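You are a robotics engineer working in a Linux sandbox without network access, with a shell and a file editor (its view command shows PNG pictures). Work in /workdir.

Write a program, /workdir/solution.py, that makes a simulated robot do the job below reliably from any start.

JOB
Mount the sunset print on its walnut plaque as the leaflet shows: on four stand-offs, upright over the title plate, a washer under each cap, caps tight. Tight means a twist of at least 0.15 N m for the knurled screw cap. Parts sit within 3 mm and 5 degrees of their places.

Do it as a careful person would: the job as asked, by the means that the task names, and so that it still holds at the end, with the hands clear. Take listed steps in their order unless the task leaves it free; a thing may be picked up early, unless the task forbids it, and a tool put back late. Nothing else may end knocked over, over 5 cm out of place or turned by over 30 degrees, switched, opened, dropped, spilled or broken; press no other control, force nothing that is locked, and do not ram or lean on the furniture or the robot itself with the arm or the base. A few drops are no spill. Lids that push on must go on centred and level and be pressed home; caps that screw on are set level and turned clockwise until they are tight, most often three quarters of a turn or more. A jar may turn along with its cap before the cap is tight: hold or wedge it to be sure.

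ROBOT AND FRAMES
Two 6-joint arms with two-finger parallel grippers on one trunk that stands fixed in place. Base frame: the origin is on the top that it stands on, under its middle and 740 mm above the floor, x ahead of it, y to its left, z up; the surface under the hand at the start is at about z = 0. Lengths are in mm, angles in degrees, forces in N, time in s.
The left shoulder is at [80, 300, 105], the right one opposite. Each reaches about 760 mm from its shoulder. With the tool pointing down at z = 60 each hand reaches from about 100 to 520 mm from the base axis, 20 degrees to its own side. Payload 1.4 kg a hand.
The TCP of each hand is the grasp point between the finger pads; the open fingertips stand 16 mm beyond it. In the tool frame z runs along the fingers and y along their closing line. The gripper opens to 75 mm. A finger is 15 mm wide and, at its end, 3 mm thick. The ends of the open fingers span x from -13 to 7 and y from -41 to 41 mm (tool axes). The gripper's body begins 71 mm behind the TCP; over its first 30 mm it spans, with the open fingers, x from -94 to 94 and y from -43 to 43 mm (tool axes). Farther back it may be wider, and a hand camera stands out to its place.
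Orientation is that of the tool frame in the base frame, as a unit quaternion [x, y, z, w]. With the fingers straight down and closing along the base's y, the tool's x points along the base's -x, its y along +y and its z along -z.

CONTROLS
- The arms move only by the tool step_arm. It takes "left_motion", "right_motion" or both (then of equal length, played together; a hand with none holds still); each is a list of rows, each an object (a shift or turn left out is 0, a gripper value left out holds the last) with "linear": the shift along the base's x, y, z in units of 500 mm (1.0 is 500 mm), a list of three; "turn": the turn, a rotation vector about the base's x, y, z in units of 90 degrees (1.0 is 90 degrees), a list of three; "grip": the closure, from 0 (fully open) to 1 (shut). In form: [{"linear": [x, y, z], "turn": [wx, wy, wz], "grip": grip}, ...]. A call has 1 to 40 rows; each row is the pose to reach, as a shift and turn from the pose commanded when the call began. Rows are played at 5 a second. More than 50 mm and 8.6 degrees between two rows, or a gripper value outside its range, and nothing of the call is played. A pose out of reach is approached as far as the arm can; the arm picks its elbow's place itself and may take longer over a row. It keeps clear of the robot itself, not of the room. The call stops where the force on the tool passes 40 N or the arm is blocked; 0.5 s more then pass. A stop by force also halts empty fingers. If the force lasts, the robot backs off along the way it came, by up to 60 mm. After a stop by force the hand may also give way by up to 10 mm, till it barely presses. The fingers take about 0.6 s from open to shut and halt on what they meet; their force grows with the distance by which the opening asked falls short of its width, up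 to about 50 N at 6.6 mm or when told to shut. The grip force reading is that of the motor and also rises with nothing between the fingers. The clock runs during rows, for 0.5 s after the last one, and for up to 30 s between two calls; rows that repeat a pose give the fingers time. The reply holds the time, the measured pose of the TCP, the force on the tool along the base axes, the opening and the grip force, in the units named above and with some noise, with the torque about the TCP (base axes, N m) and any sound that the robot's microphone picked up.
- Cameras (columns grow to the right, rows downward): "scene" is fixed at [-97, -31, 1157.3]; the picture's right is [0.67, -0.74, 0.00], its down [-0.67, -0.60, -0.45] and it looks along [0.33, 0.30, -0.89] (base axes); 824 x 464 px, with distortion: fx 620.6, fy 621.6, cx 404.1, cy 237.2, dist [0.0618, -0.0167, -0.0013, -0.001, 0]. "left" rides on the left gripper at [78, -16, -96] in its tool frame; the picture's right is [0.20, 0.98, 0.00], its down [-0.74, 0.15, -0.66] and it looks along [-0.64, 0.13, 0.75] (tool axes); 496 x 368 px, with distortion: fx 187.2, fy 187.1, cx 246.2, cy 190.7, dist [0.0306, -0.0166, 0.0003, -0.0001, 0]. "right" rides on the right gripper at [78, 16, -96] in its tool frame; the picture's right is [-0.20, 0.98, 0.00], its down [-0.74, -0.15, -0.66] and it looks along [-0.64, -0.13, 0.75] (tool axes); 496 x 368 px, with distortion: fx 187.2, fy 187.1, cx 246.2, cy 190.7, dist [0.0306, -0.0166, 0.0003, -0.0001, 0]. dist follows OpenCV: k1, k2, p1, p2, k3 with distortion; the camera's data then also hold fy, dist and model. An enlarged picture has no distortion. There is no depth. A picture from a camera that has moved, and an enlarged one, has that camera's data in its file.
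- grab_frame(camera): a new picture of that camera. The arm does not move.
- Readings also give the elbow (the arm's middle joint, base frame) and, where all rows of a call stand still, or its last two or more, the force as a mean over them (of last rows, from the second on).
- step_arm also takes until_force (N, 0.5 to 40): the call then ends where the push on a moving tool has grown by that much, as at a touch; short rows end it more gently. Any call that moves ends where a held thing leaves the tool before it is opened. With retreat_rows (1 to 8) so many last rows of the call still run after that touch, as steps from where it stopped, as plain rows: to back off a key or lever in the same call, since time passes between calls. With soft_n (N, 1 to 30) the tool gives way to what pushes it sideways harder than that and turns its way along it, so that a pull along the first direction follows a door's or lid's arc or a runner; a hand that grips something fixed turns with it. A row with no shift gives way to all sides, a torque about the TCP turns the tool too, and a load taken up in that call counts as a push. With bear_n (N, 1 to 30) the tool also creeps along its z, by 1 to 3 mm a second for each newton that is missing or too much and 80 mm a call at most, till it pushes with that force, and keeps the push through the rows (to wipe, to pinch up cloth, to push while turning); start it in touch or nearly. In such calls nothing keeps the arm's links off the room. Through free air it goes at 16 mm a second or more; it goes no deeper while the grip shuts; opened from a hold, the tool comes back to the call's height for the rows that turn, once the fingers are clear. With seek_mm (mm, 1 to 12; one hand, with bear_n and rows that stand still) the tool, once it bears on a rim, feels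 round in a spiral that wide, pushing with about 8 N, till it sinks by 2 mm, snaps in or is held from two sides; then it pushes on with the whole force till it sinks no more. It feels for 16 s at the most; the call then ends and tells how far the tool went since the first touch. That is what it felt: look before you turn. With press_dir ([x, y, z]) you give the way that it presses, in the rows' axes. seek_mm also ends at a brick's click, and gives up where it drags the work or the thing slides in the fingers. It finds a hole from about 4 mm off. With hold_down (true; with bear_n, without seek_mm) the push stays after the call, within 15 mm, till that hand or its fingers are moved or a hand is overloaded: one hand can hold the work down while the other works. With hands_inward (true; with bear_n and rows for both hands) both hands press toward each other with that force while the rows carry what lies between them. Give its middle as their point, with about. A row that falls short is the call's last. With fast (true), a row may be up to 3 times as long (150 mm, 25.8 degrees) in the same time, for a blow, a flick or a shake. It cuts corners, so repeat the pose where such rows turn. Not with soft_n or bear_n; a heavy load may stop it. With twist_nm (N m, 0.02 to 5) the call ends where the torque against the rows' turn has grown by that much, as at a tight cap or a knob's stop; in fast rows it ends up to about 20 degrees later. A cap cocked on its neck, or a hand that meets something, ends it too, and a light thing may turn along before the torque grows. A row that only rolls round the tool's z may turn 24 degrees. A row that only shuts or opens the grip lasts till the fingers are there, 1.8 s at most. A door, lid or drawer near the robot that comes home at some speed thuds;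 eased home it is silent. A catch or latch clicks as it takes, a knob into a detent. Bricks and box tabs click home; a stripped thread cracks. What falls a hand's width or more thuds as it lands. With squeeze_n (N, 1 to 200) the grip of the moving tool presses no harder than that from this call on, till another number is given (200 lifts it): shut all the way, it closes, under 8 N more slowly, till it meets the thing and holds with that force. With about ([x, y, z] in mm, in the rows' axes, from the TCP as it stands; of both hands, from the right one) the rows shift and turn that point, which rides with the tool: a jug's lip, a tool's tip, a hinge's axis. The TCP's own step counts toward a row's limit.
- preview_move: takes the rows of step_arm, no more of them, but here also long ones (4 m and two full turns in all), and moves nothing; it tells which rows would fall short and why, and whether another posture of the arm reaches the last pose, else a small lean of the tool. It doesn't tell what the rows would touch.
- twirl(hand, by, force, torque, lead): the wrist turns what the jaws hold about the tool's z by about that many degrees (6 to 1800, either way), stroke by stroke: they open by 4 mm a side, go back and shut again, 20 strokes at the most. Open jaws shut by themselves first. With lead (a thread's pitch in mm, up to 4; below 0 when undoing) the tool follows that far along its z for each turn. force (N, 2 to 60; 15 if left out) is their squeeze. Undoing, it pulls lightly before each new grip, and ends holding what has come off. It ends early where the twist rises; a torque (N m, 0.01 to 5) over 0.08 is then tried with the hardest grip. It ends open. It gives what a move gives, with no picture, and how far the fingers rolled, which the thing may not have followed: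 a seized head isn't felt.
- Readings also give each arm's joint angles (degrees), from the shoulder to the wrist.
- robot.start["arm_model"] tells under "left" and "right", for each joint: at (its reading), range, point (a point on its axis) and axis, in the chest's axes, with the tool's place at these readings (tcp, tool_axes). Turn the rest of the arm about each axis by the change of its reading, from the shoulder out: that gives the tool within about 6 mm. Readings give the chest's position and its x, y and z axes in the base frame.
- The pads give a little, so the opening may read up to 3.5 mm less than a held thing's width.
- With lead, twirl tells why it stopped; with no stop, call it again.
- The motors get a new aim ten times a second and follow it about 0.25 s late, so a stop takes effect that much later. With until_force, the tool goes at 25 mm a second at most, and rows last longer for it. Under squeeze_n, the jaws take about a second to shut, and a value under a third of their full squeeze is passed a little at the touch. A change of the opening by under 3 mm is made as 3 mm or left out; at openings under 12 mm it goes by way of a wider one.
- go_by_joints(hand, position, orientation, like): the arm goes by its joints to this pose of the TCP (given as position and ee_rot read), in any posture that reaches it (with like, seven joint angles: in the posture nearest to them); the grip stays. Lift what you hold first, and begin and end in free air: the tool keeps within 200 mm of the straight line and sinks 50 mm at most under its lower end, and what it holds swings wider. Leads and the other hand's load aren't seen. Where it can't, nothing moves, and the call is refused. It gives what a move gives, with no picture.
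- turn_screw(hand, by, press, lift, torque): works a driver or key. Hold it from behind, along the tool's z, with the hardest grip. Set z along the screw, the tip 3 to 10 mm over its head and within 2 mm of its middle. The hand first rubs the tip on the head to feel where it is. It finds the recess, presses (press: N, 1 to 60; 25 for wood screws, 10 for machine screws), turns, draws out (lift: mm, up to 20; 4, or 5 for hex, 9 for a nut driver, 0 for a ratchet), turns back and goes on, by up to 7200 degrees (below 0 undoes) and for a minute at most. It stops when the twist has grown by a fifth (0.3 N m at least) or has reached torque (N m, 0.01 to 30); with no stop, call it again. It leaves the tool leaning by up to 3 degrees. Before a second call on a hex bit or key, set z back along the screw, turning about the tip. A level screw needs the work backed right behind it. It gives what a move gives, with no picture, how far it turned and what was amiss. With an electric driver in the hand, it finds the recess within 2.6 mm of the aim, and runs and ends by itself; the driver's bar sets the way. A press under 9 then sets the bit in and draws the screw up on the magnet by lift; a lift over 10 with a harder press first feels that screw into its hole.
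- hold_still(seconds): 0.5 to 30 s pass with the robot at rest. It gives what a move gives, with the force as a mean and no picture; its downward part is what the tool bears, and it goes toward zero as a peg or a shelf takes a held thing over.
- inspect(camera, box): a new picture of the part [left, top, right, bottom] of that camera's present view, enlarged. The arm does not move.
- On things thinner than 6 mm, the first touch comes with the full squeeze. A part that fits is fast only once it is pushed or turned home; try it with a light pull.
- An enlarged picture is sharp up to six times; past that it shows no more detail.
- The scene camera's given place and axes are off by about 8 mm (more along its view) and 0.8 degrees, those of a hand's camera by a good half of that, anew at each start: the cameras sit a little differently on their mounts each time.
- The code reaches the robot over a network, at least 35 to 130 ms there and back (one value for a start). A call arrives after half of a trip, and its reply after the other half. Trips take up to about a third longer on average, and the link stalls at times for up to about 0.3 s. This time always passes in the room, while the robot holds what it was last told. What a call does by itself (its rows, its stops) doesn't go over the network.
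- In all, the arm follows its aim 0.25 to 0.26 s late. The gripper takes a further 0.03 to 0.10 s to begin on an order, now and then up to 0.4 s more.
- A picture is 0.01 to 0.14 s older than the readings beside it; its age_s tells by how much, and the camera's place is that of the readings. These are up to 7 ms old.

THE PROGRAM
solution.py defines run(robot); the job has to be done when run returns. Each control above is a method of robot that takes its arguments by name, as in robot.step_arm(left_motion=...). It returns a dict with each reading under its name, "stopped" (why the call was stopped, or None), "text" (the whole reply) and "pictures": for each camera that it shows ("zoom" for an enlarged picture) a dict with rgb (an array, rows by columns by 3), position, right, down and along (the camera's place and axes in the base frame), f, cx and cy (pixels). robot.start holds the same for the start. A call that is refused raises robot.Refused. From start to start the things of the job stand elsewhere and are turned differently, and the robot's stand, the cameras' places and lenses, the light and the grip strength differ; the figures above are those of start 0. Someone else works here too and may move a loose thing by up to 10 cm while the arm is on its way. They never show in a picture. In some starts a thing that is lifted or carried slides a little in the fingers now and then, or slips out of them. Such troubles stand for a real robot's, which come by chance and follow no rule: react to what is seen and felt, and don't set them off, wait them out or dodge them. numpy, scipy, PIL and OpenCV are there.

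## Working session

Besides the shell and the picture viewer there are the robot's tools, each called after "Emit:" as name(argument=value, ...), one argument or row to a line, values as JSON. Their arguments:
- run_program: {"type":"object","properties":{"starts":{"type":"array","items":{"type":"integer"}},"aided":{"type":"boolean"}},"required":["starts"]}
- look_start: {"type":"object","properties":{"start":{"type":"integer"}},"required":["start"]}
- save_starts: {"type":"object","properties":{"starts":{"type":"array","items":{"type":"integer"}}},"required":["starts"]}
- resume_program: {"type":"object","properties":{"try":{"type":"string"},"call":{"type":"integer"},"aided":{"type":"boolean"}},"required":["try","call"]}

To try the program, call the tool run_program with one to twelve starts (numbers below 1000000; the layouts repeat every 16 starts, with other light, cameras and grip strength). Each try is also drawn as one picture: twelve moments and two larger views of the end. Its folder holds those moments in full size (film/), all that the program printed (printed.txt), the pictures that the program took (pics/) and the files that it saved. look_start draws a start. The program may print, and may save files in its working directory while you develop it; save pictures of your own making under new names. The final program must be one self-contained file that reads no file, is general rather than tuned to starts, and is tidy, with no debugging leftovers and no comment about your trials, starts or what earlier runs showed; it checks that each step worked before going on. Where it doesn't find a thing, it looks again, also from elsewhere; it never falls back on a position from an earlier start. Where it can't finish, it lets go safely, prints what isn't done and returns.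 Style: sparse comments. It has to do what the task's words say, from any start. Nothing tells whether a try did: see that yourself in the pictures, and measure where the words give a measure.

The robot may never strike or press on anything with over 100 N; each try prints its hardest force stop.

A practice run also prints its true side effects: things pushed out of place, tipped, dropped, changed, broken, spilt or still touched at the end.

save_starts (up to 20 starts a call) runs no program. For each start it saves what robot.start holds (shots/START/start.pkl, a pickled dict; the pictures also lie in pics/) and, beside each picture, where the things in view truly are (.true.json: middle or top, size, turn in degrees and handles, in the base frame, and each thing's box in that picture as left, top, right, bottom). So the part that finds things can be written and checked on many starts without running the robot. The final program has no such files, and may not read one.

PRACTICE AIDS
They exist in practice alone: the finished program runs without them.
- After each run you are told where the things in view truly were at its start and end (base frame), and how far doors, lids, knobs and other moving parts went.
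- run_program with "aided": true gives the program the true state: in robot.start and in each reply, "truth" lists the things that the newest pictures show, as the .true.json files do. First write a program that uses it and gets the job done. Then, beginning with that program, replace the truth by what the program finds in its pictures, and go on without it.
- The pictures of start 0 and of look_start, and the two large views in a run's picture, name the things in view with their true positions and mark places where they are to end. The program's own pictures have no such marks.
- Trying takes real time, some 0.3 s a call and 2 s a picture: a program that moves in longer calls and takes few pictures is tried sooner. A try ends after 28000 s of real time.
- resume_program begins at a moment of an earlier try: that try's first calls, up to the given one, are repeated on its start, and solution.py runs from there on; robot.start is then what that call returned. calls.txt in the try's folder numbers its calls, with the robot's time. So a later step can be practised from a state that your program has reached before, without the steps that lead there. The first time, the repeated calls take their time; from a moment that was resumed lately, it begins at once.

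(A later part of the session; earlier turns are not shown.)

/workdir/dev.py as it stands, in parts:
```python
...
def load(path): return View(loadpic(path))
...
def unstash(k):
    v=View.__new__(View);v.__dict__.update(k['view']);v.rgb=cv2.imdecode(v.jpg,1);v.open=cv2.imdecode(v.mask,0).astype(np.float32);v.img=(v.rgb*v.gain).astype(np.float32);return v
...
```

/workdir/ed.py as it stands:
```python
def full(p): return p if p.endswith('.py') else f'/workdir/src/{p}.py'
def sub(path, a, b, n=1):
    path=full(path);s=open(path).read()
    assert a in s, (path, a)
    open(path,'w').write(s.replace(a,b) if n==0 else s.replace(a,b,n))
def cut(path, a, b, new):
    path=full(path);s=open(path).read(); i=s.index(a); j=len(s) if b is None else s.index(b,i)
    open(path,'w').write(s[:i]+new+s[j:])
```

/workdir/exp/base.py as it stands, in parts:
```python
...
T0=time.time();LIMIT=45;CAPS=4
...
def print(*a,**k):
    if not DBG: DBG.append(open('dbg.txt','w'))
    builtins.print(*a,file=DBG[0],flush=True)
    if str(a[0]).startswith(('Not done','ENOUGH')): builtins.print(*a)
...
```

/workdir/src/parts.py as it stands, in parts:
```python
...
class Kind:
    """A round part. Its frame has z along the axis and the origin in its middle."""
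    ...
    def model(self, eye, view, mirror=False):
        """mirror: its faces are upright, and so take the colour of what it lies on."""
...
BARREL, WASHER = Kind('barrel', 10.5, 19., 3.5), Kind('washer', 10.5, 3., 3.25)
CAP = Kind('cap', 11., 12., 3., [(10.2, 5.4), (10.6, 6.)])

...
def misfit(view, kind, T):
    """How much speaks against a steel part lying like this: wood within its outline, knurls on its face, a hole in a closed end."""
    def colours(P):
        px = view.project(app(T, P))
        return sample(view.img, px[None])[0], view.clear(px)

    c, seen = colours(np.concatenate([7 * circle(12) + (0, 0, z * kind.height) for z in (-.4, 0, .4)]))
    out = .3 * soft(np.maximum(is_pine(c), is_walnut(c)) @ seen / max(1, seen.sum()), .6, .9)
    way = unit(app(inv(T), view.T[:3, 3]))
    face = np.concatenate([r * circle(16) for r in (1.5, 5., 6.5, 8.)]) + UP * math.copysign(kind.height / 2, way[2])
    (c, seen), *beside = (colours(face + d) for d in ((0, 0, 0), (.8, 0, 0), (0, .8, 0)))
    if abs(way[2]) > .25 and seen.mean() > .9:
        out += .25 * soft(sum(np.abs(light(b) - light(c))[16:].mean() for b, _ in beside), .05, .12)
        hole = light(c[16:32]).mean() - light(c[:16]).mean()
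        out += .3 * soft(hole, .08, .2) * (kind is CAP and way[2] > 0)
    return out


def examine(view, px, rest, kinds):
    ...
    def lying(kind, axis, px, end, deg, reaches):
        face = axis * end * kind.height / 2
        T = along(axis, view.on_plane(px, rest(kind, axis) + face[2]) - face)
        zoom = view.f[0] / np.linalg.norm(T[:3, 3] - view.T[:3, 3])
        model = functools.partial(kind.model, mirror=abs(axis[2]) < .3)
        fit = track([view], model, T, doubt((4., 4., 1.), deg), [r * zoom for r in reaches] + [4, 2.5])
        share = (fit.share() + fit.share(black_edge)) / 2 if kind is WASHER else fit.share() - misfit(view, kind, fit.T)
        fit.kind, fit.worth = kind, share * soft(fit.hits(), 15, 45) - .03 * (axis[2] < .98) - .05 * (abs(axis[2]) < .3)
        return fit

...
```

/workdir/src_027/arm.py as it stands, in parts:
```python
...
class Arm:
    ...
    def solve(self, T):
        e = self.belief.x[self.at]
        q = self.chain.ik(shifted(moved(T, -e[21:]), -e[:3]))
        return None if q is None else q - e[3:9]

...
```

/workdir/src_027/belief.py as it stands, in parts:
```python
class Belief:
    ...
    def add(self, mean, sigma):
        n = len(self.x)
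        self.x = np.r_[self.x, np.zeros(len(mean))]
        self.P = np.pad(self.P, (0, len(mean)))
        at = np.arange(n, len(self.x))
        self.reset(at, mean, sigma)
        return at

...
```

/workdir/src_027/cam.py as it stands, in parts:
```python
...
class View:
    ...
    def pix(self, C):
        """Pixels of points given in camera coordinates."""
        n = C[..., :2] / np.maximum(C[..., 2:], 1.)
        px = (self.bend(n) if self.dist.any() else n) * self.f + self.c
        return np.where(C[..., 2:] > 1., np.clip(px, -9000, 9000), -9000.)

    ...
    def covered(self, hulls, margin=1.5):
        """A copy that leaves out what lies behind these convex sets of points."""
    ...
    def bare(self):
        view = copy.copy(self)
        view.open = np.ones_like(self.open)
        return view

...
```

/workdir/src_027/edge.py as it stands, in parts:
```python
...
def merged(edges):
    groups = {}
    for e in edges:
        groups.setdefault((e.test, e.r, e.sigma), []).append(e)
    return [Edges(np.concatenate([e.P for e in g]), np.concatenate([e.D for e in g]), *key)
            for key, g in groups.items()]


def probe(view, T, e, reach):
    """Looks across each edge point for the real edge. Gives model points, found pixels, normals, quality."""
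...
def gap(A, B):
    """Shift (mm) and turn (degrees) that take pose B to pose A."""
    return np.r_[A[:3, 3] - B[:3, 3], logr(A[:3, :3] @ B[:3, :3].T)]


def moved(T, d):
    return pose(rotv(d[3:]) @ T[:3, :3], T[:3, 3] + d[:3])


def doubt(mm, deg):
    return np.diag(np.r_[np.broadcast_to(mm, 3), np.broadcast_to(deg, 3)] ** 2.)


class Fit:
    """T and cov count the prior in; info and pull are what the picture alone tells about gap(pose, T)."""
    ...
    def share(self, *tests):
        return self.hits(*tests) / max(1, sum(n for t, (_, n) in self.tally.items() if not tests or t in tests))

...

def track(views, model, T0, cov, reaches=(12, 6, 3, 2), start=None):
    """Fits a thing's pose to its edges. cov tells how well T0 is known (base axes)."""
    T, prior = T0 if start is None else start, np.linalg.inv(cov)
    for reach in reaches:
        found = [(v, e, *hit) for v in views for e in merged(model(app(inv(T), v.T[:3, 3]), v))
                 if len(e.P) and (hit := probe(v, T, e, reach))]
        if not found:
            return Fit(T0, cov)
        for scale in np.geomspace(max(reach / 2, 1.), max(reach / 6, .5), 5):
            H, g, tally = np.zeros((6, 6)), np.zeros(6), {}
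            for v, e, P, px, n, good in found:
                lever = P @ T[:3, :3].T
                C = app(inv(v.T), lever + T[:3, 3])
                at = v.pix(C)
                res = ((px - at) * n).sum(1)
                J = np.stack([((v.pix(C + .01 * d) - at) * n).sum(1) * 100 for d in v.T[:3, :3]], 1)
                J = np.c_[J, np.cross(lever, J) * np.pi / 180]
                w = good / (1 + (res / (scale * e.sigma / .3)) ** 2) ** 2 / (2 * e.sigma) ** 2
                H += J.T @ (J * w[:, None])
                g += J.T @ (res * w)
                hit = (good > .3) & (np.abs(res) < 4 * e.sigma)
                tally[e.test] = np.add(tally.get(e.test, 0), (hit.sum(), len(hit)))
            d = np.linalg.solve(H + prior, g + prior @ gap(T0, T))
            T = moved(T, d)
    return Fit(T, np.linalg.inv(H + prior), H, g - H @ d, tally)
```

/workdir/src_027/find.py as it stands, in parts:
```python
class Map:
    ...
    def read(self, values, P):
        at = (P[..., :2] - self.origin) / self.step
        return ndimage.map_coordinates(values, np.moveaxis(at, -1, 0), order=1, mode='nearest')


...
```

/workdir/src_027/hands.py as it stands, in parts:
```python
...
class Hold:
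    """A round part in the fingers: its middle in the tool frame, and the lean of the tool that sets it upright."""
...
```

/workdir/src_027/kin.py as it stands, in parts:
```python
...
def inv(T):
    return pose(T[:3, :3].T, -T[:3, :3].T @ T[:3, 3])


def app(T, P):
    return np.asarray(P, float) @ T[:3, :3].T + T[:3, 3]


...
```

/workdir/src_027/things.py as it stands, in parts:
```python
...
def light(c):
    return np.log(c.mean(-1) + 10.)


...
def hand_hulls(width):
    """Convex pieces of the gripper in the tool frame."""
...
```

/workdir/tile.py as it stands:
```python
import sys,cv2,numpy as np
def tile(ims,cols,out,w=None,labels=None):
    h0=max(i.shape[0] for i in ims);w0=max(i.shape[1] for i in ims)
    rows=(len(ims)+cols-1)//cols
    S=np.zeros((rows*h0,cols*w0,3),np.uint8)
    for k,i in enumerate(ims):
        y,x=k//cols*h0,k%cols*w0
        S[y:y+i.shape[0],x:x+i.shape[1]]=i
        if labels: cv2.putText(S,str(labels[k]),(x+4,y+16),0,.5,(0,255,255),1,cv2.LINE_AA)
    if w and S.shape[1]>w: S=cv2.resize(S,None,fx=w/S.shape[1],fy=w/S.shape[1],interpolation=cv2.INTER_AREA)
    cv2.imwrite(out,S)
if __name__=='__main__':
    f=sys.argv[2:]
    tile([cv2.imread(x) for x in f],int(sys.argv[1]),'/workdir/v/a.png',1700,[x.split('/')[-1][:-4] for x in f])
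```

View /workdir/v/a.png

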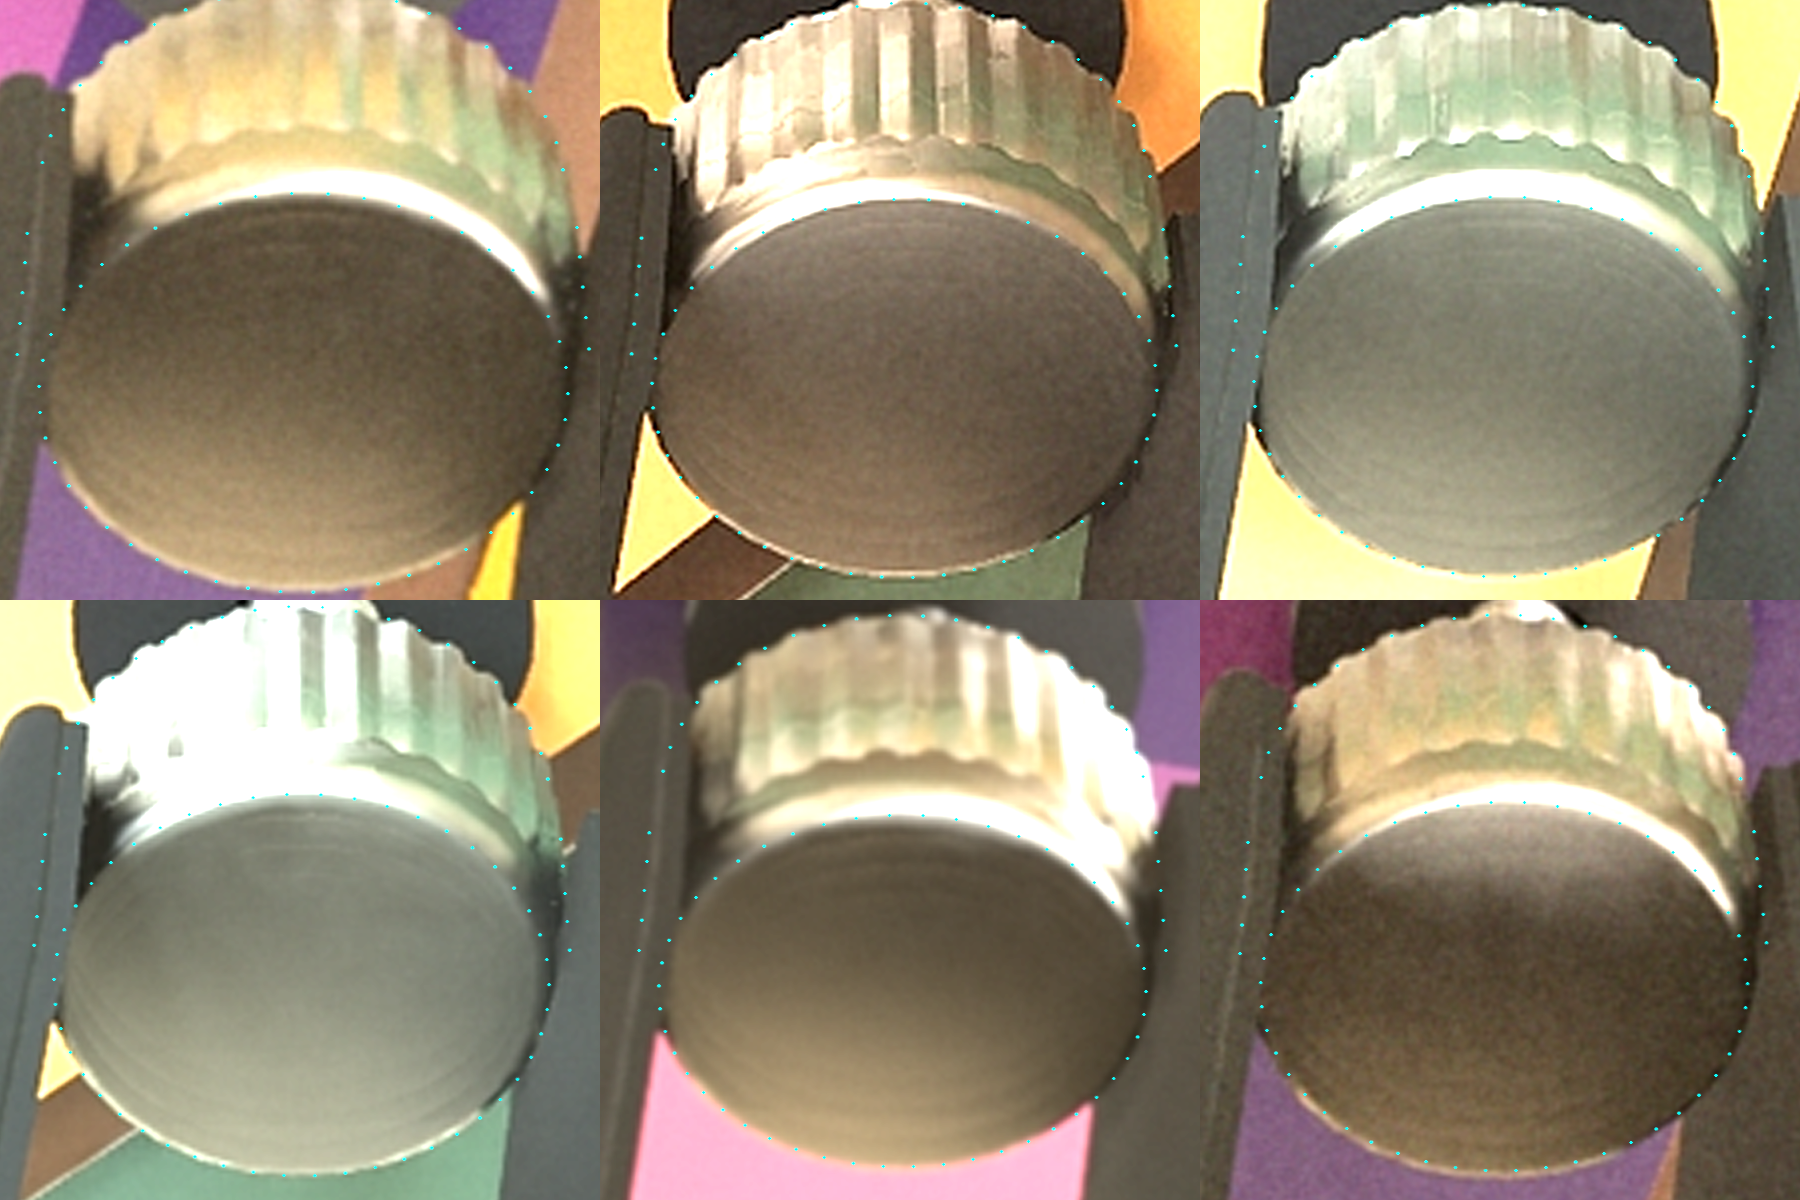

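```bash
cd /workdir; cat > t24.py <<'E'
exec(open('/workdir/dev.py').read())
R=pickle.load(open('held.pkl','rb'))
R=[r for r in R if r['n']<=3 and r['height']>2 and r['tilt']<6][::2]
print(len(R))
V=[]
for r in R:
    v=unstash(r['k']).bare();v.T=r['k']['lens'];V.append(v.covered(hand_hulls(v.width),.2))
for rims in eval(sys.argv[1]):
    C=Kind('cap',11,12.,3.,rims);CAP=C;out=[]
    for r,v in zip(R,V):
        f=track([v],C.model,r['held'],doubt((6.,2.,3.),(.5,9.,.5)),(40,14,7,3,2))
        f1=track([v],C.model,r['taken'],doubt((2.5,1.,1.),(.5,.7,.5)),(14,14,7,3,2),r['held'])
        out.append([*(f.T[:3,3]-r['true']),f.share(),Hold(C,f.T).lean-Hold(C,r['taken']).lean,*(f1.T[:3,3]-r['true']),f1.share(),Hold(C,f1.T).lean-Hold(C,r['taken']).lean])
    A=np.array(out);print(rims,'\n  ',np.median(A,0),'\n  ',A.std(0))
E
python3 t24.py '[[(a,6),(b,c)] for a in (9.5,9.7,9.9) for b,c in ((10.6,6),(10.8,5.6),(10.8,5.2),(10.4,6))]'
```

```text
104
[(9.5, 6), (10.6, 6)] 
   [ 1.04 -0.17 -1.18  0.94 -0.51  0.75 -0.15 -0.67  0.91 -0.14] 
   [1.04 0.59 1.28 0.06 2.79 0.89 0.62 1.13 0.08 0.59]
[(9.5, 6), (10.8, 5.6)] 
   [ 1.06 -0.18 -1.17  0.95 -0.4   0.78 -0.17 -0.6   0.93 -0.11] 
   [0.93 0.59 1.17 0.04 2.43 0.88 0.61 1.12 0.09 0.59]
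[(9.5, 6), (10.8, 5.2)] 
   [ 1.7  -0.3  -1.83  0.96  0.38  1.17 -0.25 -1.12  0.95  0.22] 
   [1.09 0.64 1.01 0.04 4.01 0.85 0.63 1.15 0.08 0.67]
[(9.5, 6), (10.4, 6)] 
   [ 1.61 -0.26 -1.89  0.95  0.3   1.13 -0.22 -1.09  0.91  0.19] 
   [1.27 0.62 1.52 0.07 2.57 0.9  0.63 1.17 0.08 0.65]
[(9.7, 6), (10.6, 6)] 
   [ 0.55 -0.11 -0.41  0.96  0.88  0.35 -0.05 -0.03  0.95  0.53] 
   [0.88 0.61 1.08 0.04 2.74 0.85 0.62 1.02 0.07 0.73]
[(9.7, 6), (10.8, 5.6)] 
   [ 0.58 -0.14 -0.37  0.96  0.88  0.38 -0.09 -0.11  0.96  0.51] 
   [0.97 0.6  1.15 0.05 2.95 0.86 0.63 1.05 0.07 0.74]
[(9.7, 6), (10.8, 5.2)] 
   [ 1.26 -0.24 -1.17  0.97  1.57  0.74 -0.14 -0.54  0.96  0.77] 
   [1.08 0.62 1.01 0.05 3.84 0.89 0.62 1.14 0.07 0.74]
[(9.7, 6), (10.4, 6)] 
   [ 1.12 -0.18 -1.15  0.95  1.52  0.68 -0.15 -0.57  0.93  0.87] 
   [1.34 0.62 1.55 0.06 3.03 0.89 0.64 1.1  0.06 0.82]
[(9.9, 6), (10.6, 6)] 
   [ 0.15 -0.02  0.29  0.96  2.09 -0.11  0.02  0.48  0.95  1.13] 
   [0.94 0.62 1.16 0.05 2.26 0.9  0.63 1.1  0.06 0.86]
[(9.9, 6), (10.8, 5.6)] 
   [ 0.19 -0.01  0.21  0.98  2.2  -0.12  0.03  0.51  0.96  1.02] 
   [0.86 0.62 1.05 0.04 2.86 0.91 0.63 1.12 0.07 0.82]
[(9.9, 6), (10.8, 5.2)] 
   [ 0.89 -0.15 -0.49  0.96  2.84  0.37 -0.03  0.01  0.93  0.99] 
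   [1.12 0.63 1.1  0.05 4.02 0.94 0.6  1.14 0.08 0.75]
[(9.9, 6), (10.4, 6)] 
   [ 0.76 -0.12 -0.51  0.96  2.69  0.29 -0.06  0.04  0.92  1.13] 
   [1.37 0.62 1.48 0.06 3.58 0.93 0.61 1.15 0.08 0.82]
```

```bash
cd /workdir; python3 t24.py '[[(9.7,6),(10.8,6)],[(9.8,6),(10.7,6)],[(9.6,6),(10.9,6)],[(9.7,6),(10.7,6)]]'; cat t16.py; (time python3 t16.py 0:280) 2>&1 | tail -12
```

```text
104
[(9.7, 6), (10.8, 6)] 
   [ 0.04 -0.08  0.28  0.95  0.05 -0.1  -0.02  0.37  0.95  0.12] 
   [1.57 0.63 1.86 0.06 3.13 0.92 0.63 1.09 0.08 0.66]
[(9.8, 6), (10.7, 6)] 
   [ 0.04 -0.03  0.3   0.96  1.17 -0.1   0.03  0.47  0.95  0.64] 
   [0.88 0.62 1.08 0.04 2.81 0.89 0.63 1.04 0.06 0.77]
[(9.6, 6), (10.9, 6)] 
   [-0.11 -0.07  0.29  0.94 -0.75 -0.14 -0.03  0.3   0.92 -0.3 ] 
   [1.6  0.62 1.91 0.06 3.07 0.96 0.61 1.17 0.09 0.57]
[(9.7, 6), (10.7, 6)] 
   [ 0.31 -0.05 -0.07  0.95  0.43  0.16 -0.02  0.11  0.95  0.32] 
   [0.88 0.6  1.09 0.04 2.77 0.89 0.63 1.06 0.07 0.69]
exec(open('dev.py').read())
E=pickle.load(open('exam.pkl','rb'));idx=eval('np.r_['+sys.argv[1]+']');res=[]
for i in idx:
    if i>=len(E): break
    k=E[i];t=k['truth']
    if t is None: continue
    v=unstash(k);kind={'washer':WASHER}.get(k['kind'],CAP if 'cap' in t['name'] else BARREL)
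    if ('washer' in t['name'])!=(kind is WASHER) or t['centre'][2]>25: continue
    foot=t['foot_top_z'][0];sup=8. if foot>5 else 0.
    rest=lambda kd,ax:(17. if foot>15 and abs(ax[2])>.95 else sup)+kd.level(ax)
    top=k['prior']+UP*kind.height/2;best=None;t0=time.time()
    for px in rounds(v,top,34)[:2]+[v.project(top)]:
        fit=examine(v,px,rest,[WASHER] if kind is WASHER else [BARREL,CAP]);best=fit if best is None or fit.worth>best.worth else best
        if best.worth>.8: break
    tilt=math.degrees(math.acos(np.clip(best.T[2,2],-1,1)));tt=t['tilt']
    if kind is not CAP: tilt,tt=min(tilt,180-tilt),min(tt,180-tt)
    dz=best.T[2,3]-t['centre'][2];m=misfit(v,best.kind,best.T) if kind is not WASHER else 0
    bad=best.kind is not kind or abs(tilt-tt)>6 or abs(dz)>3.2 or best.worth<.72
    res.append((bad,m))
    if bad or len(sys.argv)>2: print(i,k['run'],kind.name,tt,'|',best.kind.name,f'{best.worth:.2f} (was {k["worth"]}) tilt {tilt:.0f} dz {dz:.1f} misfit {m:.2f} {time.time()-t0:.0f}s',flush=True)
    k['T']=best.T;k['kind']=best.kind.name
print(len(res),'bad',sum(r[0] for r in res),'misfit>.03:',sum(r[1]>.03 for r in res))
if len(sys.argv)>2:
    exec(open('show.py').read().split("if __name__")[0].split("exec(open('/workdir/dev.py').read())")[1])
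    def crop(k):
        im=pic(k,1.5);v=unstash(k);c=(v.project(k['T'][:3,3])*1.5).astype(int);c=np.clip(c,190,[im.shape[1]-190,im.shape[0]-190]);return im[c[1]-190:c[1]+190,c[0]-190:c[0]+190]
    tile([crop(E[i]) for i in idx],4,'/workdir/v/a.png',1500,[str(i) for i in idx])
11 024_start34 barrel 0 | barrel 0.95 (was 0.95) tilt 1 dz 3.4 misfit 0.00 0s
79 024_start39 cap 24 | cap 0.93 (was 0.86) tilt 35 dz 0.5 misfit 0.00 1s
127 024_start45 barrel 0 | barrel 0.92 (was 0.97) tilt 7 dz 1.8 misfit 0.00 1s
143 024_start46 barrel 90 | barrel 0.66 (was 0.66) tilt 86 dz -2.9 misfit 0.00 3s
177 025_start45 barrel 0 | barrel 0.86 (was 0.91) tilt 10 dz 2.0 misfit 0.00 1s
235 025_start52 cap 29 | cap 0.84 (was 0.81) tilt 36 dz 0.3 misfit 0.00 3s
270 bad 6 misfit>.03: 4

real	1m39.160s
user	1m38.442s
sys	0m0.084s
```

```bash
cd /workdir; python3 - <<'E'
from ed import *
sub('parts',"[(10.2, 5.4), (10.6, 6.)]","[(9.75, 6.), (10.72, 6.)]")
E
(time python3 t16.py 0:280) 2>&1 | tail -12; grep -n "rims" src/*.py; grep -B30 -A12 "! 174" runs/027_start80/dbg.txt | cut -c1-220
```

```text
127 024_start45 barrel 0 | barrel 0.92 (was 0.97) tilt 7 dz 1.8 misfit 0.00 1s
136 024_start45 cap 0 | cap 0.69 (was 0.92) tilt 4 dz 1.8 misfit 0.26 2s
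143 024_start46 barrel 90 | barrel 0.66 (was 0.66) tilt 86 dz -2.9 misfit 0.00 3s
177 025_start45 barrel 0 | barrel 0.86 (was 0.91) tilt 10 dz 2.0 misfit 0.00 1s
188 025_start45 cap 0 | cap 0.93 (was 0.9) tilt 3 dz 3.6 misfit 0.02 0s
271 026_start64 cap 0 | cap 0.82 (was 0.88) tilt 4 dz 3.5 misfit 0.00 1s
277 026_start65 cap 0 | cap 0.88 (was 0.91) tilt 2 dz 3.5 misfit 0.00 1s
270 bad 12 misfit>.03: 8

real	2m17.869s
user	2m17.004s
sys	0m0.217s
src/parts.py:23:    def __init__(self, name, radius, height, hole, rims=None):
src/parts.py:25:        self.rims = rims or [(radius, height / 2)] * 2
src/parts.py:32:        for end, (radius, z) in zip((1, -1), self.rims):
    miss [-0.85 -0.72  3.53]
    plaque (np.float64(0.73), 202) [0.14 0.17 0.  ] [ 0.08 -0.27 -0.74 -0.45 -0.09 -0.17]
    held 0.90 0.90 [-1.03  0.2  12.75] -12.3
    miss [-0.45 -0.66  3.52]
    plaque (np.float64(0.72), 202) [ 0.06 -0.34  0.  ] [ 0.13  0.15 -0.95 -0.43 -0.1  -0.12]
    held 0.89 0.89 [-0.87  0.22 12.59] -12.1
    miss [-0.18  0.91  4.74]
    plaque (np.float64(0.71), 187) [-0.08  0.28  0.  ] [ 0.15 -0.03 -1.21 -0.42 -0.08 -0.11]
    held 0.90 0.90 [-0.91  0.23 12.63] -12.3
    miss [-0.42  0.94 -3.21]
  dip 2.9 [ 0.94 -0.73  3.21] [ 0.19  1.63  0.14 -0.1  -0.66 -0.65] [-0.1  0.1  0.7]
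    plaque (np.float64(0.72), 189) [-0.55  0.14  0.  ] [ 0.31 -0.02 -1.12 -0.38 -0.09 -0.13]
    held 0.87 0.87 [-0.76  0.19 12.43] -12.2
    miss [ 0.01  0.57 -7.11]
  dip 7.4 [ 1.21 -0.06  7.11] [ 0.18  1.21  0.12 -0.13 -0.56 -0.55] [-0.7  0.2  1.3]
  check 0.84 92 z 29.7 [ 1.02 -1.6   0.2  -0.24 -0.11  0.08]
== Mounting call 151 cpu 22 real 6.4
print plan ('l', 1, 28, -15, 1) 4.0
  print seen [None, (np.float64(0.97), 108)] [ 0.01  0.16  0.    0.    0.   -0.01]
  off [-0.27 -0.35  0.35]
  off [-0.96 -0.19  0.71]
  shut 0.7 50/39 [-0.33 -1.47 -2.05  1.68  0.7  -0.41] [-0.9  3.7 -0.1]
  onward 1.9 3.5 1.9 None
  regard right 3.7 [  84. -104.  246.]
    plaque (np.float64(1.0), 50) [0.07 0.67 0.   0.   0.   0.14]
      sheet 0.86 156 [ 1.13 -4.24  0.78  0.23 -0.16 -1.2 ]
    sheet True [-0.3   4.17  0.13 -0.17  0.34 -1.18]
  sought anew 20.0 [0. 0. 0. 0. 0. 0.]
    plaque None [0. 0. 0. 0. 0. 0.]
  lay tilt 10.0 [-0.09  0.56  0.    0.    0.    0.1 ]
  ! 174 step_arm stopped in row 13 (left hand): the arm was blocked (forearm on something outside); the commanded pose is now the measured one []
SETBACK stopped in row 13 (left hand): the arm was blocked (forearm on something outside); the commanded pose is now the measured one ['step', 'lay', 'lower', 'withdraw', 'slide', 'follow', 'play']
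  regard left 2.3 [-17.  11. 263.]
  pattern 312.0 424.0 -92.0 0.37065983150894216
  regard left 1.9 [-77. -97. 228.]
  pattern 312.0 424.0 -92.0 0.5549885819597942
  found print 0.83 236 [307.07 423.98  39.76] [-0.01  0.01  1.  ]
  regard left 1.5 [-17.  11. 259.]
    plaque (np.float64(1.0), 170) [0.39 0.15 0.   0.   0.   0.05]
      sheet 0.96 158 [-0.6  -1.12  0.56  0.21  0.4  -0.  ]
  holes [[-1.3, -0.8, -11.3], [-1.3, -0.8, -11.0], [-1.3, -0.8, -10.7], [-1.3, -0.8, -11.0]]
  holes [[-0.9, -0.6, -11.3], [-0.9, -0.5, -11.3], [-0.9, -0.5, -11.3], [-0.9, -0.6, -11.3]] [1. 1. 1. 1.]
== Hardware call 183 cpu 33 real 9.2
```

```bash
cd /workdir; python3 - <<'E'
from ed import *
cut('edge','def track(',None,'''def track(views, model, T0, cov, reaches=(12, 6, 3, 2), start=None, swell=1e-3):
    """Fits a thing's pose to its edges. cov tells how well T0 is known (base axes), swell how far (mm) all edges may seem to stand out."""
    T, prior, out = T0 if start is None else start, np.linalg.inv(np.pad(cov, (0, 1)) + np.diag([0.] * 6 + [swell ** 2])), 0.
    for reach in reaches:
        found = [(v, e, *hit) for v in views for e in merged(model(app(inv(T), v.T[:3, 3]), v))
                 if len(e.P) and (hit := probe(v, T, e, reach))]
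        if not found:
            return Fit(T0, cov)
        for scale in np.geomspace(max(reach / 2, 1.), max(reach / 6, .5), 5):
            H, g, tally = np.zeros((7, 7)), np.zeros(7), {}
            for v, e, P, px, n, good in found:
                lever = P @ T[:3, :3].T
                C = app(inv(v.T), lever + T[:3, 3])
                at = v.pix(C)
                J = np.stack([((v.pix(C + .01 * d) - at) * n).sum(1) * 100 for d in v.T[:3, :3]], 1)
                J = np.c_[J, np.cross(lever, J) * np.pi / 180, np.linalg.norm(J, axis=1)]
                res = ((px - at) * n).sum(1) - out * J[:, 6]
                w = good / (1 + (res / (scale * e.sigma / .3)) ** 2) ** 2 / (2 * e.sigma) ** 2
                H += J.T @ (J * w[:, None])
                g += J.T @ (res * w)
                hit = (good > .3) & (np.abs(res) < 4 * e.sigma)
                tally[e.test] = np.add(tally.get(e.test, 0), (hit.sum(), len(hit)))
            d = np.linalg.solve(H + prior, g + prior @ np.r_[gap(T0, T), -out])
            T, out = moved(T, d[:6]), out + d[6]
    return Fit(T, np.linalg.inv(H + prior)[:6, :6], H[:6, :6], (g - H @ d)[:6], tally)
''') if False else None
E
cat ed.py
```

```text
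def full(p): return p if p.endswith('.py') else f'/workdir/src/{p}.py'
def sub(path, a, b, n=1):
    path=full(path);s=open(path).read()
    assert a in s, (path, a)
    open(path,'w').write(s.replace(a,b) if n==0 else s.replace(a,b,n))
def cut(path, a, b, new):
    path=full(path);s=open(path).read(); i=s.index(a); j=len(s) if b is None else s.index(b,i)
    open(path,'w').write(s[:i]+new+s[j:])
```

```bash
cd /workdir; python3 - <<'E'
from ed import *
cut('edge','def track(',None,'''def track(views, model, T0, cov, reaches=(12, 6, 3, 2), start=None, swell=1e-3):
    """Fits a thing's pose to its edges. cov tells how well T0 is known (base axes), swell by how many mm its size may deceive."""
    T, prior, out = T0 if start is None else start, np.linalg.inv(linalg.block_diag(cov, swell ** 2)), 0.
    for reach in reaches:
        found = [(v, e, *hit) for v in views for e in merged(model(app(inv(T), v.T[:3, 3]), v))
                 if len(e.P) and (hit := probe(v, T, e, reach))]
        if not found:
            return Fit(T0, cov)
        for scale in np.geomspace(max(reach / 2, 1.), max(reach / 6, .5), 5):
            H, g, tally = np.zeros((7, 7)), np.zeros(7), {}
            for v, e, P, px, n, good in found:
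                lever = P @ T[:3, :3].T
                C = app(inv(v.T), lever + T[:3, 3])
                at = v.pix(C)
                J = np.stack([((v.pix(C + .01 * d) - at) * n).sum(1) * 100 for d in v.T[:3, :3]], 1)
                J = np.c_[J, np.cross(lever, J) * np.pi / 180, np.linalg.norm(J, axis=1)]
                res = ((px - at) * n).sum(1) - out * J[:, 6]
                w = good / (1 + (res / (scale * e.sigma / .3)) ** 2) ** 2 / (2 * e.sigma) ** 2
                H += J.T @ (J * w[:, None])
                g += J.T @ (res * w)
                hit = (good > .3) & (np.abs(res) < 4 * e.sigma)
                tally[e.test] = np.add(tally.get(e.test, 0), (hit.sum(), len(hit)))
            d = np.linalg.solve(H + prior, g + prior @ np.r_[gap(T0, T), -out])
            T, out = moved(T, d[:6]), out + d[6]
    return Fit(T, np.linalg.inv(H + prior)[:6, :6], H[:6, :6], (g - H @ d)[:6], tally)
''')
E
head -20 src/kin.py
cat > t24.py <<'E'
exec(open('/workdir/dev.py').read())
R=pickle.load(open('held.pkl','rb'))
R=[r for r in R if r['n']<=3 and r['height']>2 and r['tilt']<6 and abs(Hold(CAP,r['taken']).lean)<14]
print(len(R))
E=np.array([r['taken'][:3,3]-r['true'] for r in R]);print('taken',E.mean(0),E.std(0))
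V=[]
for r in R:
    v=unstash(r['k']).bare();v.T=r['k']['lens'];V.append(v.covered(hand_hulls(v.width),.2))
for sw in eval(sys.argv[1]):
    C=CAP;out=[]
    for r,v in zip(R,V):
        f=track([v],C.model,r['held'],doubt((6.,2.,3.),(.5,9.,.5)),(40,14,7,3,2))
        f1=track([v],C.model,r['taken'],doubt((2.5,1.,1.),(.5,.7,.5)),(14,14,7,3,2),r['held'],sw)
        out.append([*(f.T[:3,3]-r['true']),f.share(),Hold(C,f.T).lean-Hold(C,r['taken']).lean,*(f1.T[:3,3]-r['true']),f1.share(),Hold(C,f1.T).lean-Hold(C,r['taken']).lean])
    A=np.array(out);print(sw,'\n  ',np.median(A,0),'\n  ',A.std(0))
E
```

```text
import contextlib
import copy
import functools
import itertools
import math
import numpy as np
import cv2
from scipy import ndimage
from scipy.spatial import ConvexHull
from scipy.spatial.transform import Rotation as Rot

UP = np.array([0., 0., 1.])


def vec(*a):
    return np.array(a, float)


def unit(v):
    return v / np.linalg.norm(v, axis=-1, keepdims=True)
```

```bash
cd /workdir; sed -i 's/from scipy import ndimage/from scipy import linalg, ndimage/' src/kin.py; python3 t24.py '[.001,.06,.12,.25]'
```

```text
200
taken [-0.08 -0.44  0.38] [1.13 0.65 1.62]
0.001 
   [ 0.18 -0.05  0.15  0.96  0.68 -0.06  0.    0.38  0.96  0.53] 
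   [0.82 0.59 1.08 0.04 1.79 0.86 0.6  1.03 0.05 0.76]
0.06 
   [ 0.18 -0.05  0.15  0.96  0.68 -0.03 -0.01  0.33  0.95  0.5 ] 
   [0.82 0.59 1.08 0.04 1.79 0.89 0.6  1.07 0.05 0.75]
0.12 
   [ 0.18 -0.05  0.15  0.96  0.68  0.02 -0.03  0.24  0.95  0.42] 
   [0.82 0.59 1.08 0.04 1.79 0.98 0.61 1.19 0.05 0.74]
0.25 
   [ 0.18 -0.05  0.15  0.96  0.68  0.08 -0.01  0.24  0.95  0.43] 
   [0.82 0.59 1.08 0.04 1.79 1.07 0.62 1.32 0.06 0.72]
```

```bash
cd /workdir; python3 - <<'E'
from ed import *
sub('parts',"[r * zoom for r in reaches] + [4, 2.5])","[r * zoom for r in reaches] + [4, 2.5], swell=SW)")
sub('/workdir/t16.py',"res.append((bad,m))","res.append((bad,m,dz if kind is CAP and tt<3 else np.nan,dz if kind is BARREL and tt<3 else np.nan,dz if kind is WASHER else np.nan,best.worth if kind is CAP else np.nan))")
sub('/workdir/t16.py',"if len(sys.argv)>2:\n    exec","print('dz cap barrel washer, worth',np.nanmean(np.array(res)[:,2:],0),np.nanstd(np.array(res)[:,2:],0))\nif len(sys.argv)>2:\n    exec")
sub('/workdir/t16.py',"E=pickle.load","SW=float(os.environ.get('SW',.001))\nE=pickle.load")
E
(SW=.001 python3 t16.py 0:280 > o1.txt &  SW=.15 python3 t16.py 0:280 > o2.txt; wait); cat o1.txt; echo; cat o2.txt
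```

```text
11 024_start34 barrel 0 | barrel 0.95 (was 0.95) tilt 1 dz 3.4 misfit 0.00 0s
74 024_start39 cap 0 | cap 0.84 (was 0.9) tilt 4 dz 3.2 misfit 0.00 1s
78 024_start39 cap 24 | cap 0.70 (was 0.85) tilt 24 dz 1.2 misfit 0.00 3s
80 024_start39 cap 0 | cap 0.86 (was 0.91) tilt 3 dz 3.7 misfit 0.00 0s
127 024_start45 barrel 0 | barrel 0.92 (was 0.97) tilt 7 dz 1.8 misfit 0.00 1s
136 024_start45 cap 0 | cap 0.68 (was 0.92) tilt 4 dz 1.8 misfit 0.27 2s
143 024_start46 barrel 90 | barrel 0.66 (was 0.66) tilt 86 dz -2.9 misfit 0.00 3s
188 025_start45 cap 0 | cap 0.93 (was 0.9) tilt 3 dz 3.6 misfit 0.02 0s
235 025_start52 cap 29 | cap 0.68 (was 0.81) tilt 20 dz 0.5 misfit 0.00 3s
271 026_start64 cap 0 | cap 0.82 (was 0.88) tilt 4 dz 3.5 misfit 0.00 1s
277 026_start65 cap 0 | cap 0.88 (was 0.91) tilt 2 dz 3.5 misfit 0.00 1s
270 bad 11 misfit>.03: 8
dz cap barrel washer, worth [1.9  0.29 0.35 0.85] [1.08 1.1  0.63 0.05]

127 024_start45 barrel 0 | barrel 0.93 (was 0.97) tilt 7 dz 1.6 misfit 0.00 1s
136 024_start45 cap 0 | cap 0.62 (was 0.92) tilt 3 dz 0.4 misfit 0.23 2s
177 025_start45 barrel 0 | barrel 0.89 (was 0.91) tilt 9 dz 1.8 misfit 0.00 1s
270 bad 3 misfit>.03: 8
dz cap barrel washer, worth [ 0.7  -0.11 -0.86  0.85] [0.56 0.76 0.33 0.05]
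```

```bash
cd /workdir; sed -i 's/if bad or len(sys.argv)>2/if bad or m>.03 or len(sys.argv)>2/' t16.py; SW=.15 python3 t16.py 130:140 | tail -5; SW=.15 python3 t16.py 136,127,177,78,235,79,74,80 v
```

```text
136 024_start45 cap 0 | cap 0.62 (was 0.92) tilt 3 dz 0.4 misfit 0.23 2s
10 bad 1 misfit>.03: 1
dz cap barrel washer, worth [ 0.45 -0.47 -1.06  0.77] [0.4  0.44 0.35 0.11]
136 024_start45 cap 0 | cap 0.62 (was 0.92) tilt 3 dz 0.4 misfit 0.23 2s
127 024_start45 barrel 0 | barrel 0.93 (was 0.97) tilt 7 dz 1.6 misfit 0.00 1s
177 025_start45 barrel 0 | barrel 0.89 (was 0.91) tilt 9 dz 1.8 misfit 0.00 1s
78 024_start39 cap 24 | cap 0.92 (was 0.85) tilt 23 dz 0.6 misfit 0.00 1s
235 025_start52 cap 29 | cap 0.82 (was 0.81) tilt 24 dz 0.0 misfit 0.00 3s
79 024_start39 cap 24 | cap 0.85 (was 0.86) tilt 23 dz 0.9 misfit 0.00 1s
74 024_start39 cap 0 | cap 0.87 (was 0.9) tilt 2 dz 0.6 misfit 0.00 0s
80 024_start39 cap 0 | cap 0.88 (was 0.91) tilt 2 dz 0.7 misfit 0.00 0s
8 bad 3 misfit>.03: 1
dz cap barrel washer, worth [0.55 1.71  nan 0.83] [0.13 0.07  nan 0.1 ]/workdir/t16.py:24: RuntimeWarning: Mean of empty slice
  print('dz cap barrel washer, worth',np.nanmean(np.array(res)[:,2:],0),np.nanstd(np.array(res)[:,2:],0))
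numpy/lib/_nanfunctions_impl.py:2015: RuntimeWarning: Degrees of freedom <= 0 for slice.
  var = nanvar(a, axis=axis, dtype=dtype, out=out, ddof=ddof,
```

View /workdir/v/a.png

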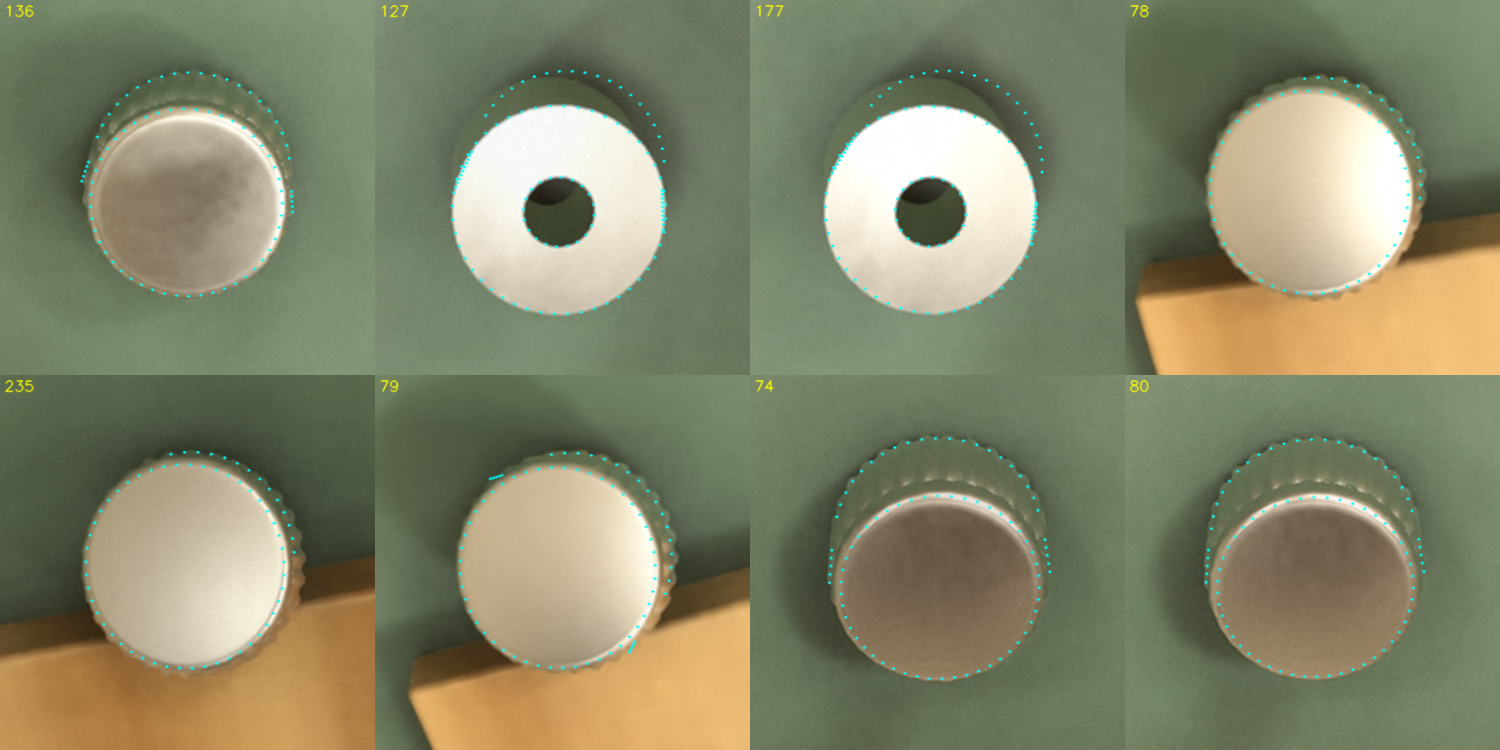

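```bash
cd /workdir; python3 - <<'E'
from ed import *
sub('parts',"swell=SW)","swell=.15)")
sub('parts',"hole = light(c[16:32]).mean() - light(c[:16]).mean()","hole = np.percentile(light(c[16:32]), 25) - light(c[:16]).mean()")
E
cat t14.py | head -30; (python3 t16.py 0:200 > o1.txt &  python3 t16.py 200:600 > o2.txt; wait); cat o1.txt o2.txt
```

```text
# dataset of close examinations with the truth
exec(open('dev.py').read())
import re
out=[]
for d in sorted(glob.glob('runs/02[4-9]_start*')+glob.glob('runs/03?_start*')):
    try: L=pickle.load(open(d+'/log.pkl','rb'));K,_=pickle.load(open(d+'/keep.pkl','rb'))
    except Exception: continue
    seen=[l for l in open(d+'/dbg.txt') if l.startswith('  seen')]
    ks=[k for k in K if k['tag']=='examine']
    if len(seen)!=len(ks) or 'arm_model' not in L[0]['out']: continue
    for k,l in zip(ks,seen):
        off=vec(*map(float,re.findall(r'-?\d+\.\d*',l.split('[')[1])));prior=k['T'][:3,3]-off
        ts=[t for t in L[k['call']]['out'].get('truth') or [] if t['size'][0]<30 and t['size'][0]>15]
        t=min(ts,key=lambda t:math.dist(t['centre'][:2],prior[:2]),default=None)
        if t and math.dist(t['centre'][:2],prior[:2])>30: t=None
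        out.append(dict(k,run=d[5:],prior=prior,truth=t,worth=float(l.split()[2])))
pickle.dump(out,open('exam.pkl','wb'));print(len(out))
for i,k in enumerate(out):
    t=k['truth'];tilt=math.degrees(math.acos(np.clip(k['T'][2,2],-1,1)))
    if t is None or t['tilt']>5 or k['kind'] not in t['name'] or tilt>8 or k['worth']<.7:
        print(i,k['run'],k['call'],k['kind'],k['worth'],round(tilt),round(k['T'][2,3],1),'|',t and (t['name'].split()[-1],t['centre'],t['tilt']))
19 024_start34 cap 0 | cap 0.85 (was 0.9) tilt 5 dz 1.1 misfit 0.06 1s
20 024_start34 cap 0 | cap 0.86 (was 0.86) tilt 5 dz 1.2 misfit 0.05 1s
35 024_start35 cap 0 | cap 0.84 (was 0.85) tilt 2 dz 1.1 misfit 0.04 1s
75 024_start39 cap 0 | cap 0.76 (was 0.85) tilt 5 dz 0.7 misfit 0.07 2s
127 024_start45 barrel 0 | barrel 0.93 (was 0.97) tilt 7 dz 1.6 misfit 0.00 1s
136 024_start45 cap 0 | cap 0.78 (was 0.92) tilt 4 dz 0.9 misfit 0.08 2s
177 025_start45 barrel 0 | barrel 0.89 (was 0.91) tilt 9 dz 1.8 misfit 0.00 1s
192 bad 2 misfit>.03: 5
dz cap barrel washer, worth [ 0.77 -0.13 -0.96  0.86] [0.57 0.81 0.32 0.04]
233 025_start52 cap 0 | cap 0.89 (was 0.86) tilt 5 dz 0.9 misfit 0.06 1s
244 025_start58 barrel 0 | barrel 0.85 (was 0.93) tilt 0 dz -0.3 misfit 0.08 0s
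265 026_start64 cap 0 | cap 0.83 (was 0.88) tilt 3 dz 0.7 misfit 0.03 1s
288 026_start65 cap 0 | cap 0.76 (was 0.91) tilt 3 dz 0.8 misfit 0.07 3s
289 026_start65 cap 0 | cap 0.80 (was 0.85) tilt 3 dz 0.8 misfit 0.05 3s
315 026_start67 cap 29 | cap 0.59 (was 0.73) tilt 36 dz 0.2 misfit 0.00 3s
319 026_start67 cap 0 | cap 0.83 (was 0.91) tilt 3 dz 0.4 misfit 0.04 3s
321 026_start67 cap 0 | cap 0.80 (was 0.97) tilt 4 dz 1.2 misfit 0.08 1s
322 026_start67 cap 0 | cap 0.84 (was 0.94) tilt 4 dz 1.2 misfit 0.03 1s
323 026_start67 cap 0 | cap 0.82 (was 0.9) tilt 3 dz 0.0 misfit 0.03 1s
324 026_start67 cap 0 | cap 0.83 (was 0.95) tilt 4 dz 1.0 misfit 0.07 1s
327 026_start67 cap 0 | cap 0.86 (was 0.91) tilt 3 dz 0.3 misfit 0.04 0s
355 026_start68 cap 0 | cap 0.83 (was 0.88) tilt 5 dz 1.1 misfit 0.03 1s
356 026_start68 cap 0 | cap 0.92 (was 0.85) tilt 5 dz 0.9 misfit 0.04 1s
359 026_start68 cap 180 | cap 0.60 (was 0.05) tilt 53 dz 6.2 misfit 0.00 3s
360 026_start68 cap 180 | barrel 0.68 (was 0.91) tilt 2 dz 3.2 misfit 0.00 3s
361 026_start68 cap 180 | barrel 0.85 (was 0.83) tilt 2 dz 2.1 misfit 0.00 3s
362 026_start68 cap 180 | barrel 0.90 (was 0.87) tilt 2 dz 1.1 misfit 0.00 0s
363 026_start68 cap 180 | cap 0.74 (was 0.87) tilt 8 dz 1.7 misfit 0.03 2s
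364 026_start68 cap 180 | barrel 0.75 (was 0.88) tilt 2 dz 3.3 misfit 0.00 3s
365 026_start68 cap 180 | barrel 0.74 (was 0.86) tilt 2 dz 2.9 misfit 0.00 2s
366 026_start68 cap 180 | barrel 0.74 (was 0.86) tilt 3 dz 3.9 misfit 0.00 2s
367 026_start68 cap 180 | barrel 0.73 (was 0.89) tilt 1 dz 2.5 misfit 0.00 2s
368 026_start68 cap 180 | barrel 0.78 (was 0.84) tilt 1 dz 2.0 misfit 0.00 2s
369 026_start68 cap 180 | barrel 0.73 (was 0.9) tilt 3 dz 3.4 misfit 0.00 2s
446 026_start73 cap 33 | cap 0.64 (was 0.29) tilt 32 dz -0.3 misfit 0.00 3s
448 026_start73 cap 33 | cap 0.61 (was 0.3) tilt 28 dz -1.8 misfit 0.00 3s
449 026_start73 cap 33 | cap 0.69 (was 0.71) tilt 29 dz -0.9 misfit 0.00 3s
453 026_start74 barrel 0 | barrel 0.92 (was 0.96) tilt 0 dz -0.0 misfit 0.03 0s
455 026_start74 barrel 0 | barrel 0.92 (was 0.96) tilt 0 dz -0.1 misfit 0.05 0s
509 026_start78 cap 0 | cap 0.84 (was 0.86) tilt 5 dz 1.3 misfit 0.05 1s
534 026_start79 barrel 0 | barrel 0.87 (was 0.9) tilt 0 dz 0.5 misfit 0.03 1s
536 026_start79 barrel 0 | barrel 0.93 (was 0.93) tilt 7 dz -0.9 misfit 0.00 0s
343 bad 16 misfit>.03: 18
dz cap barrel washer, worth [ 0.59 -0.19 -0.74  0.83] [0.51 0.64 0.33 0.07]
```

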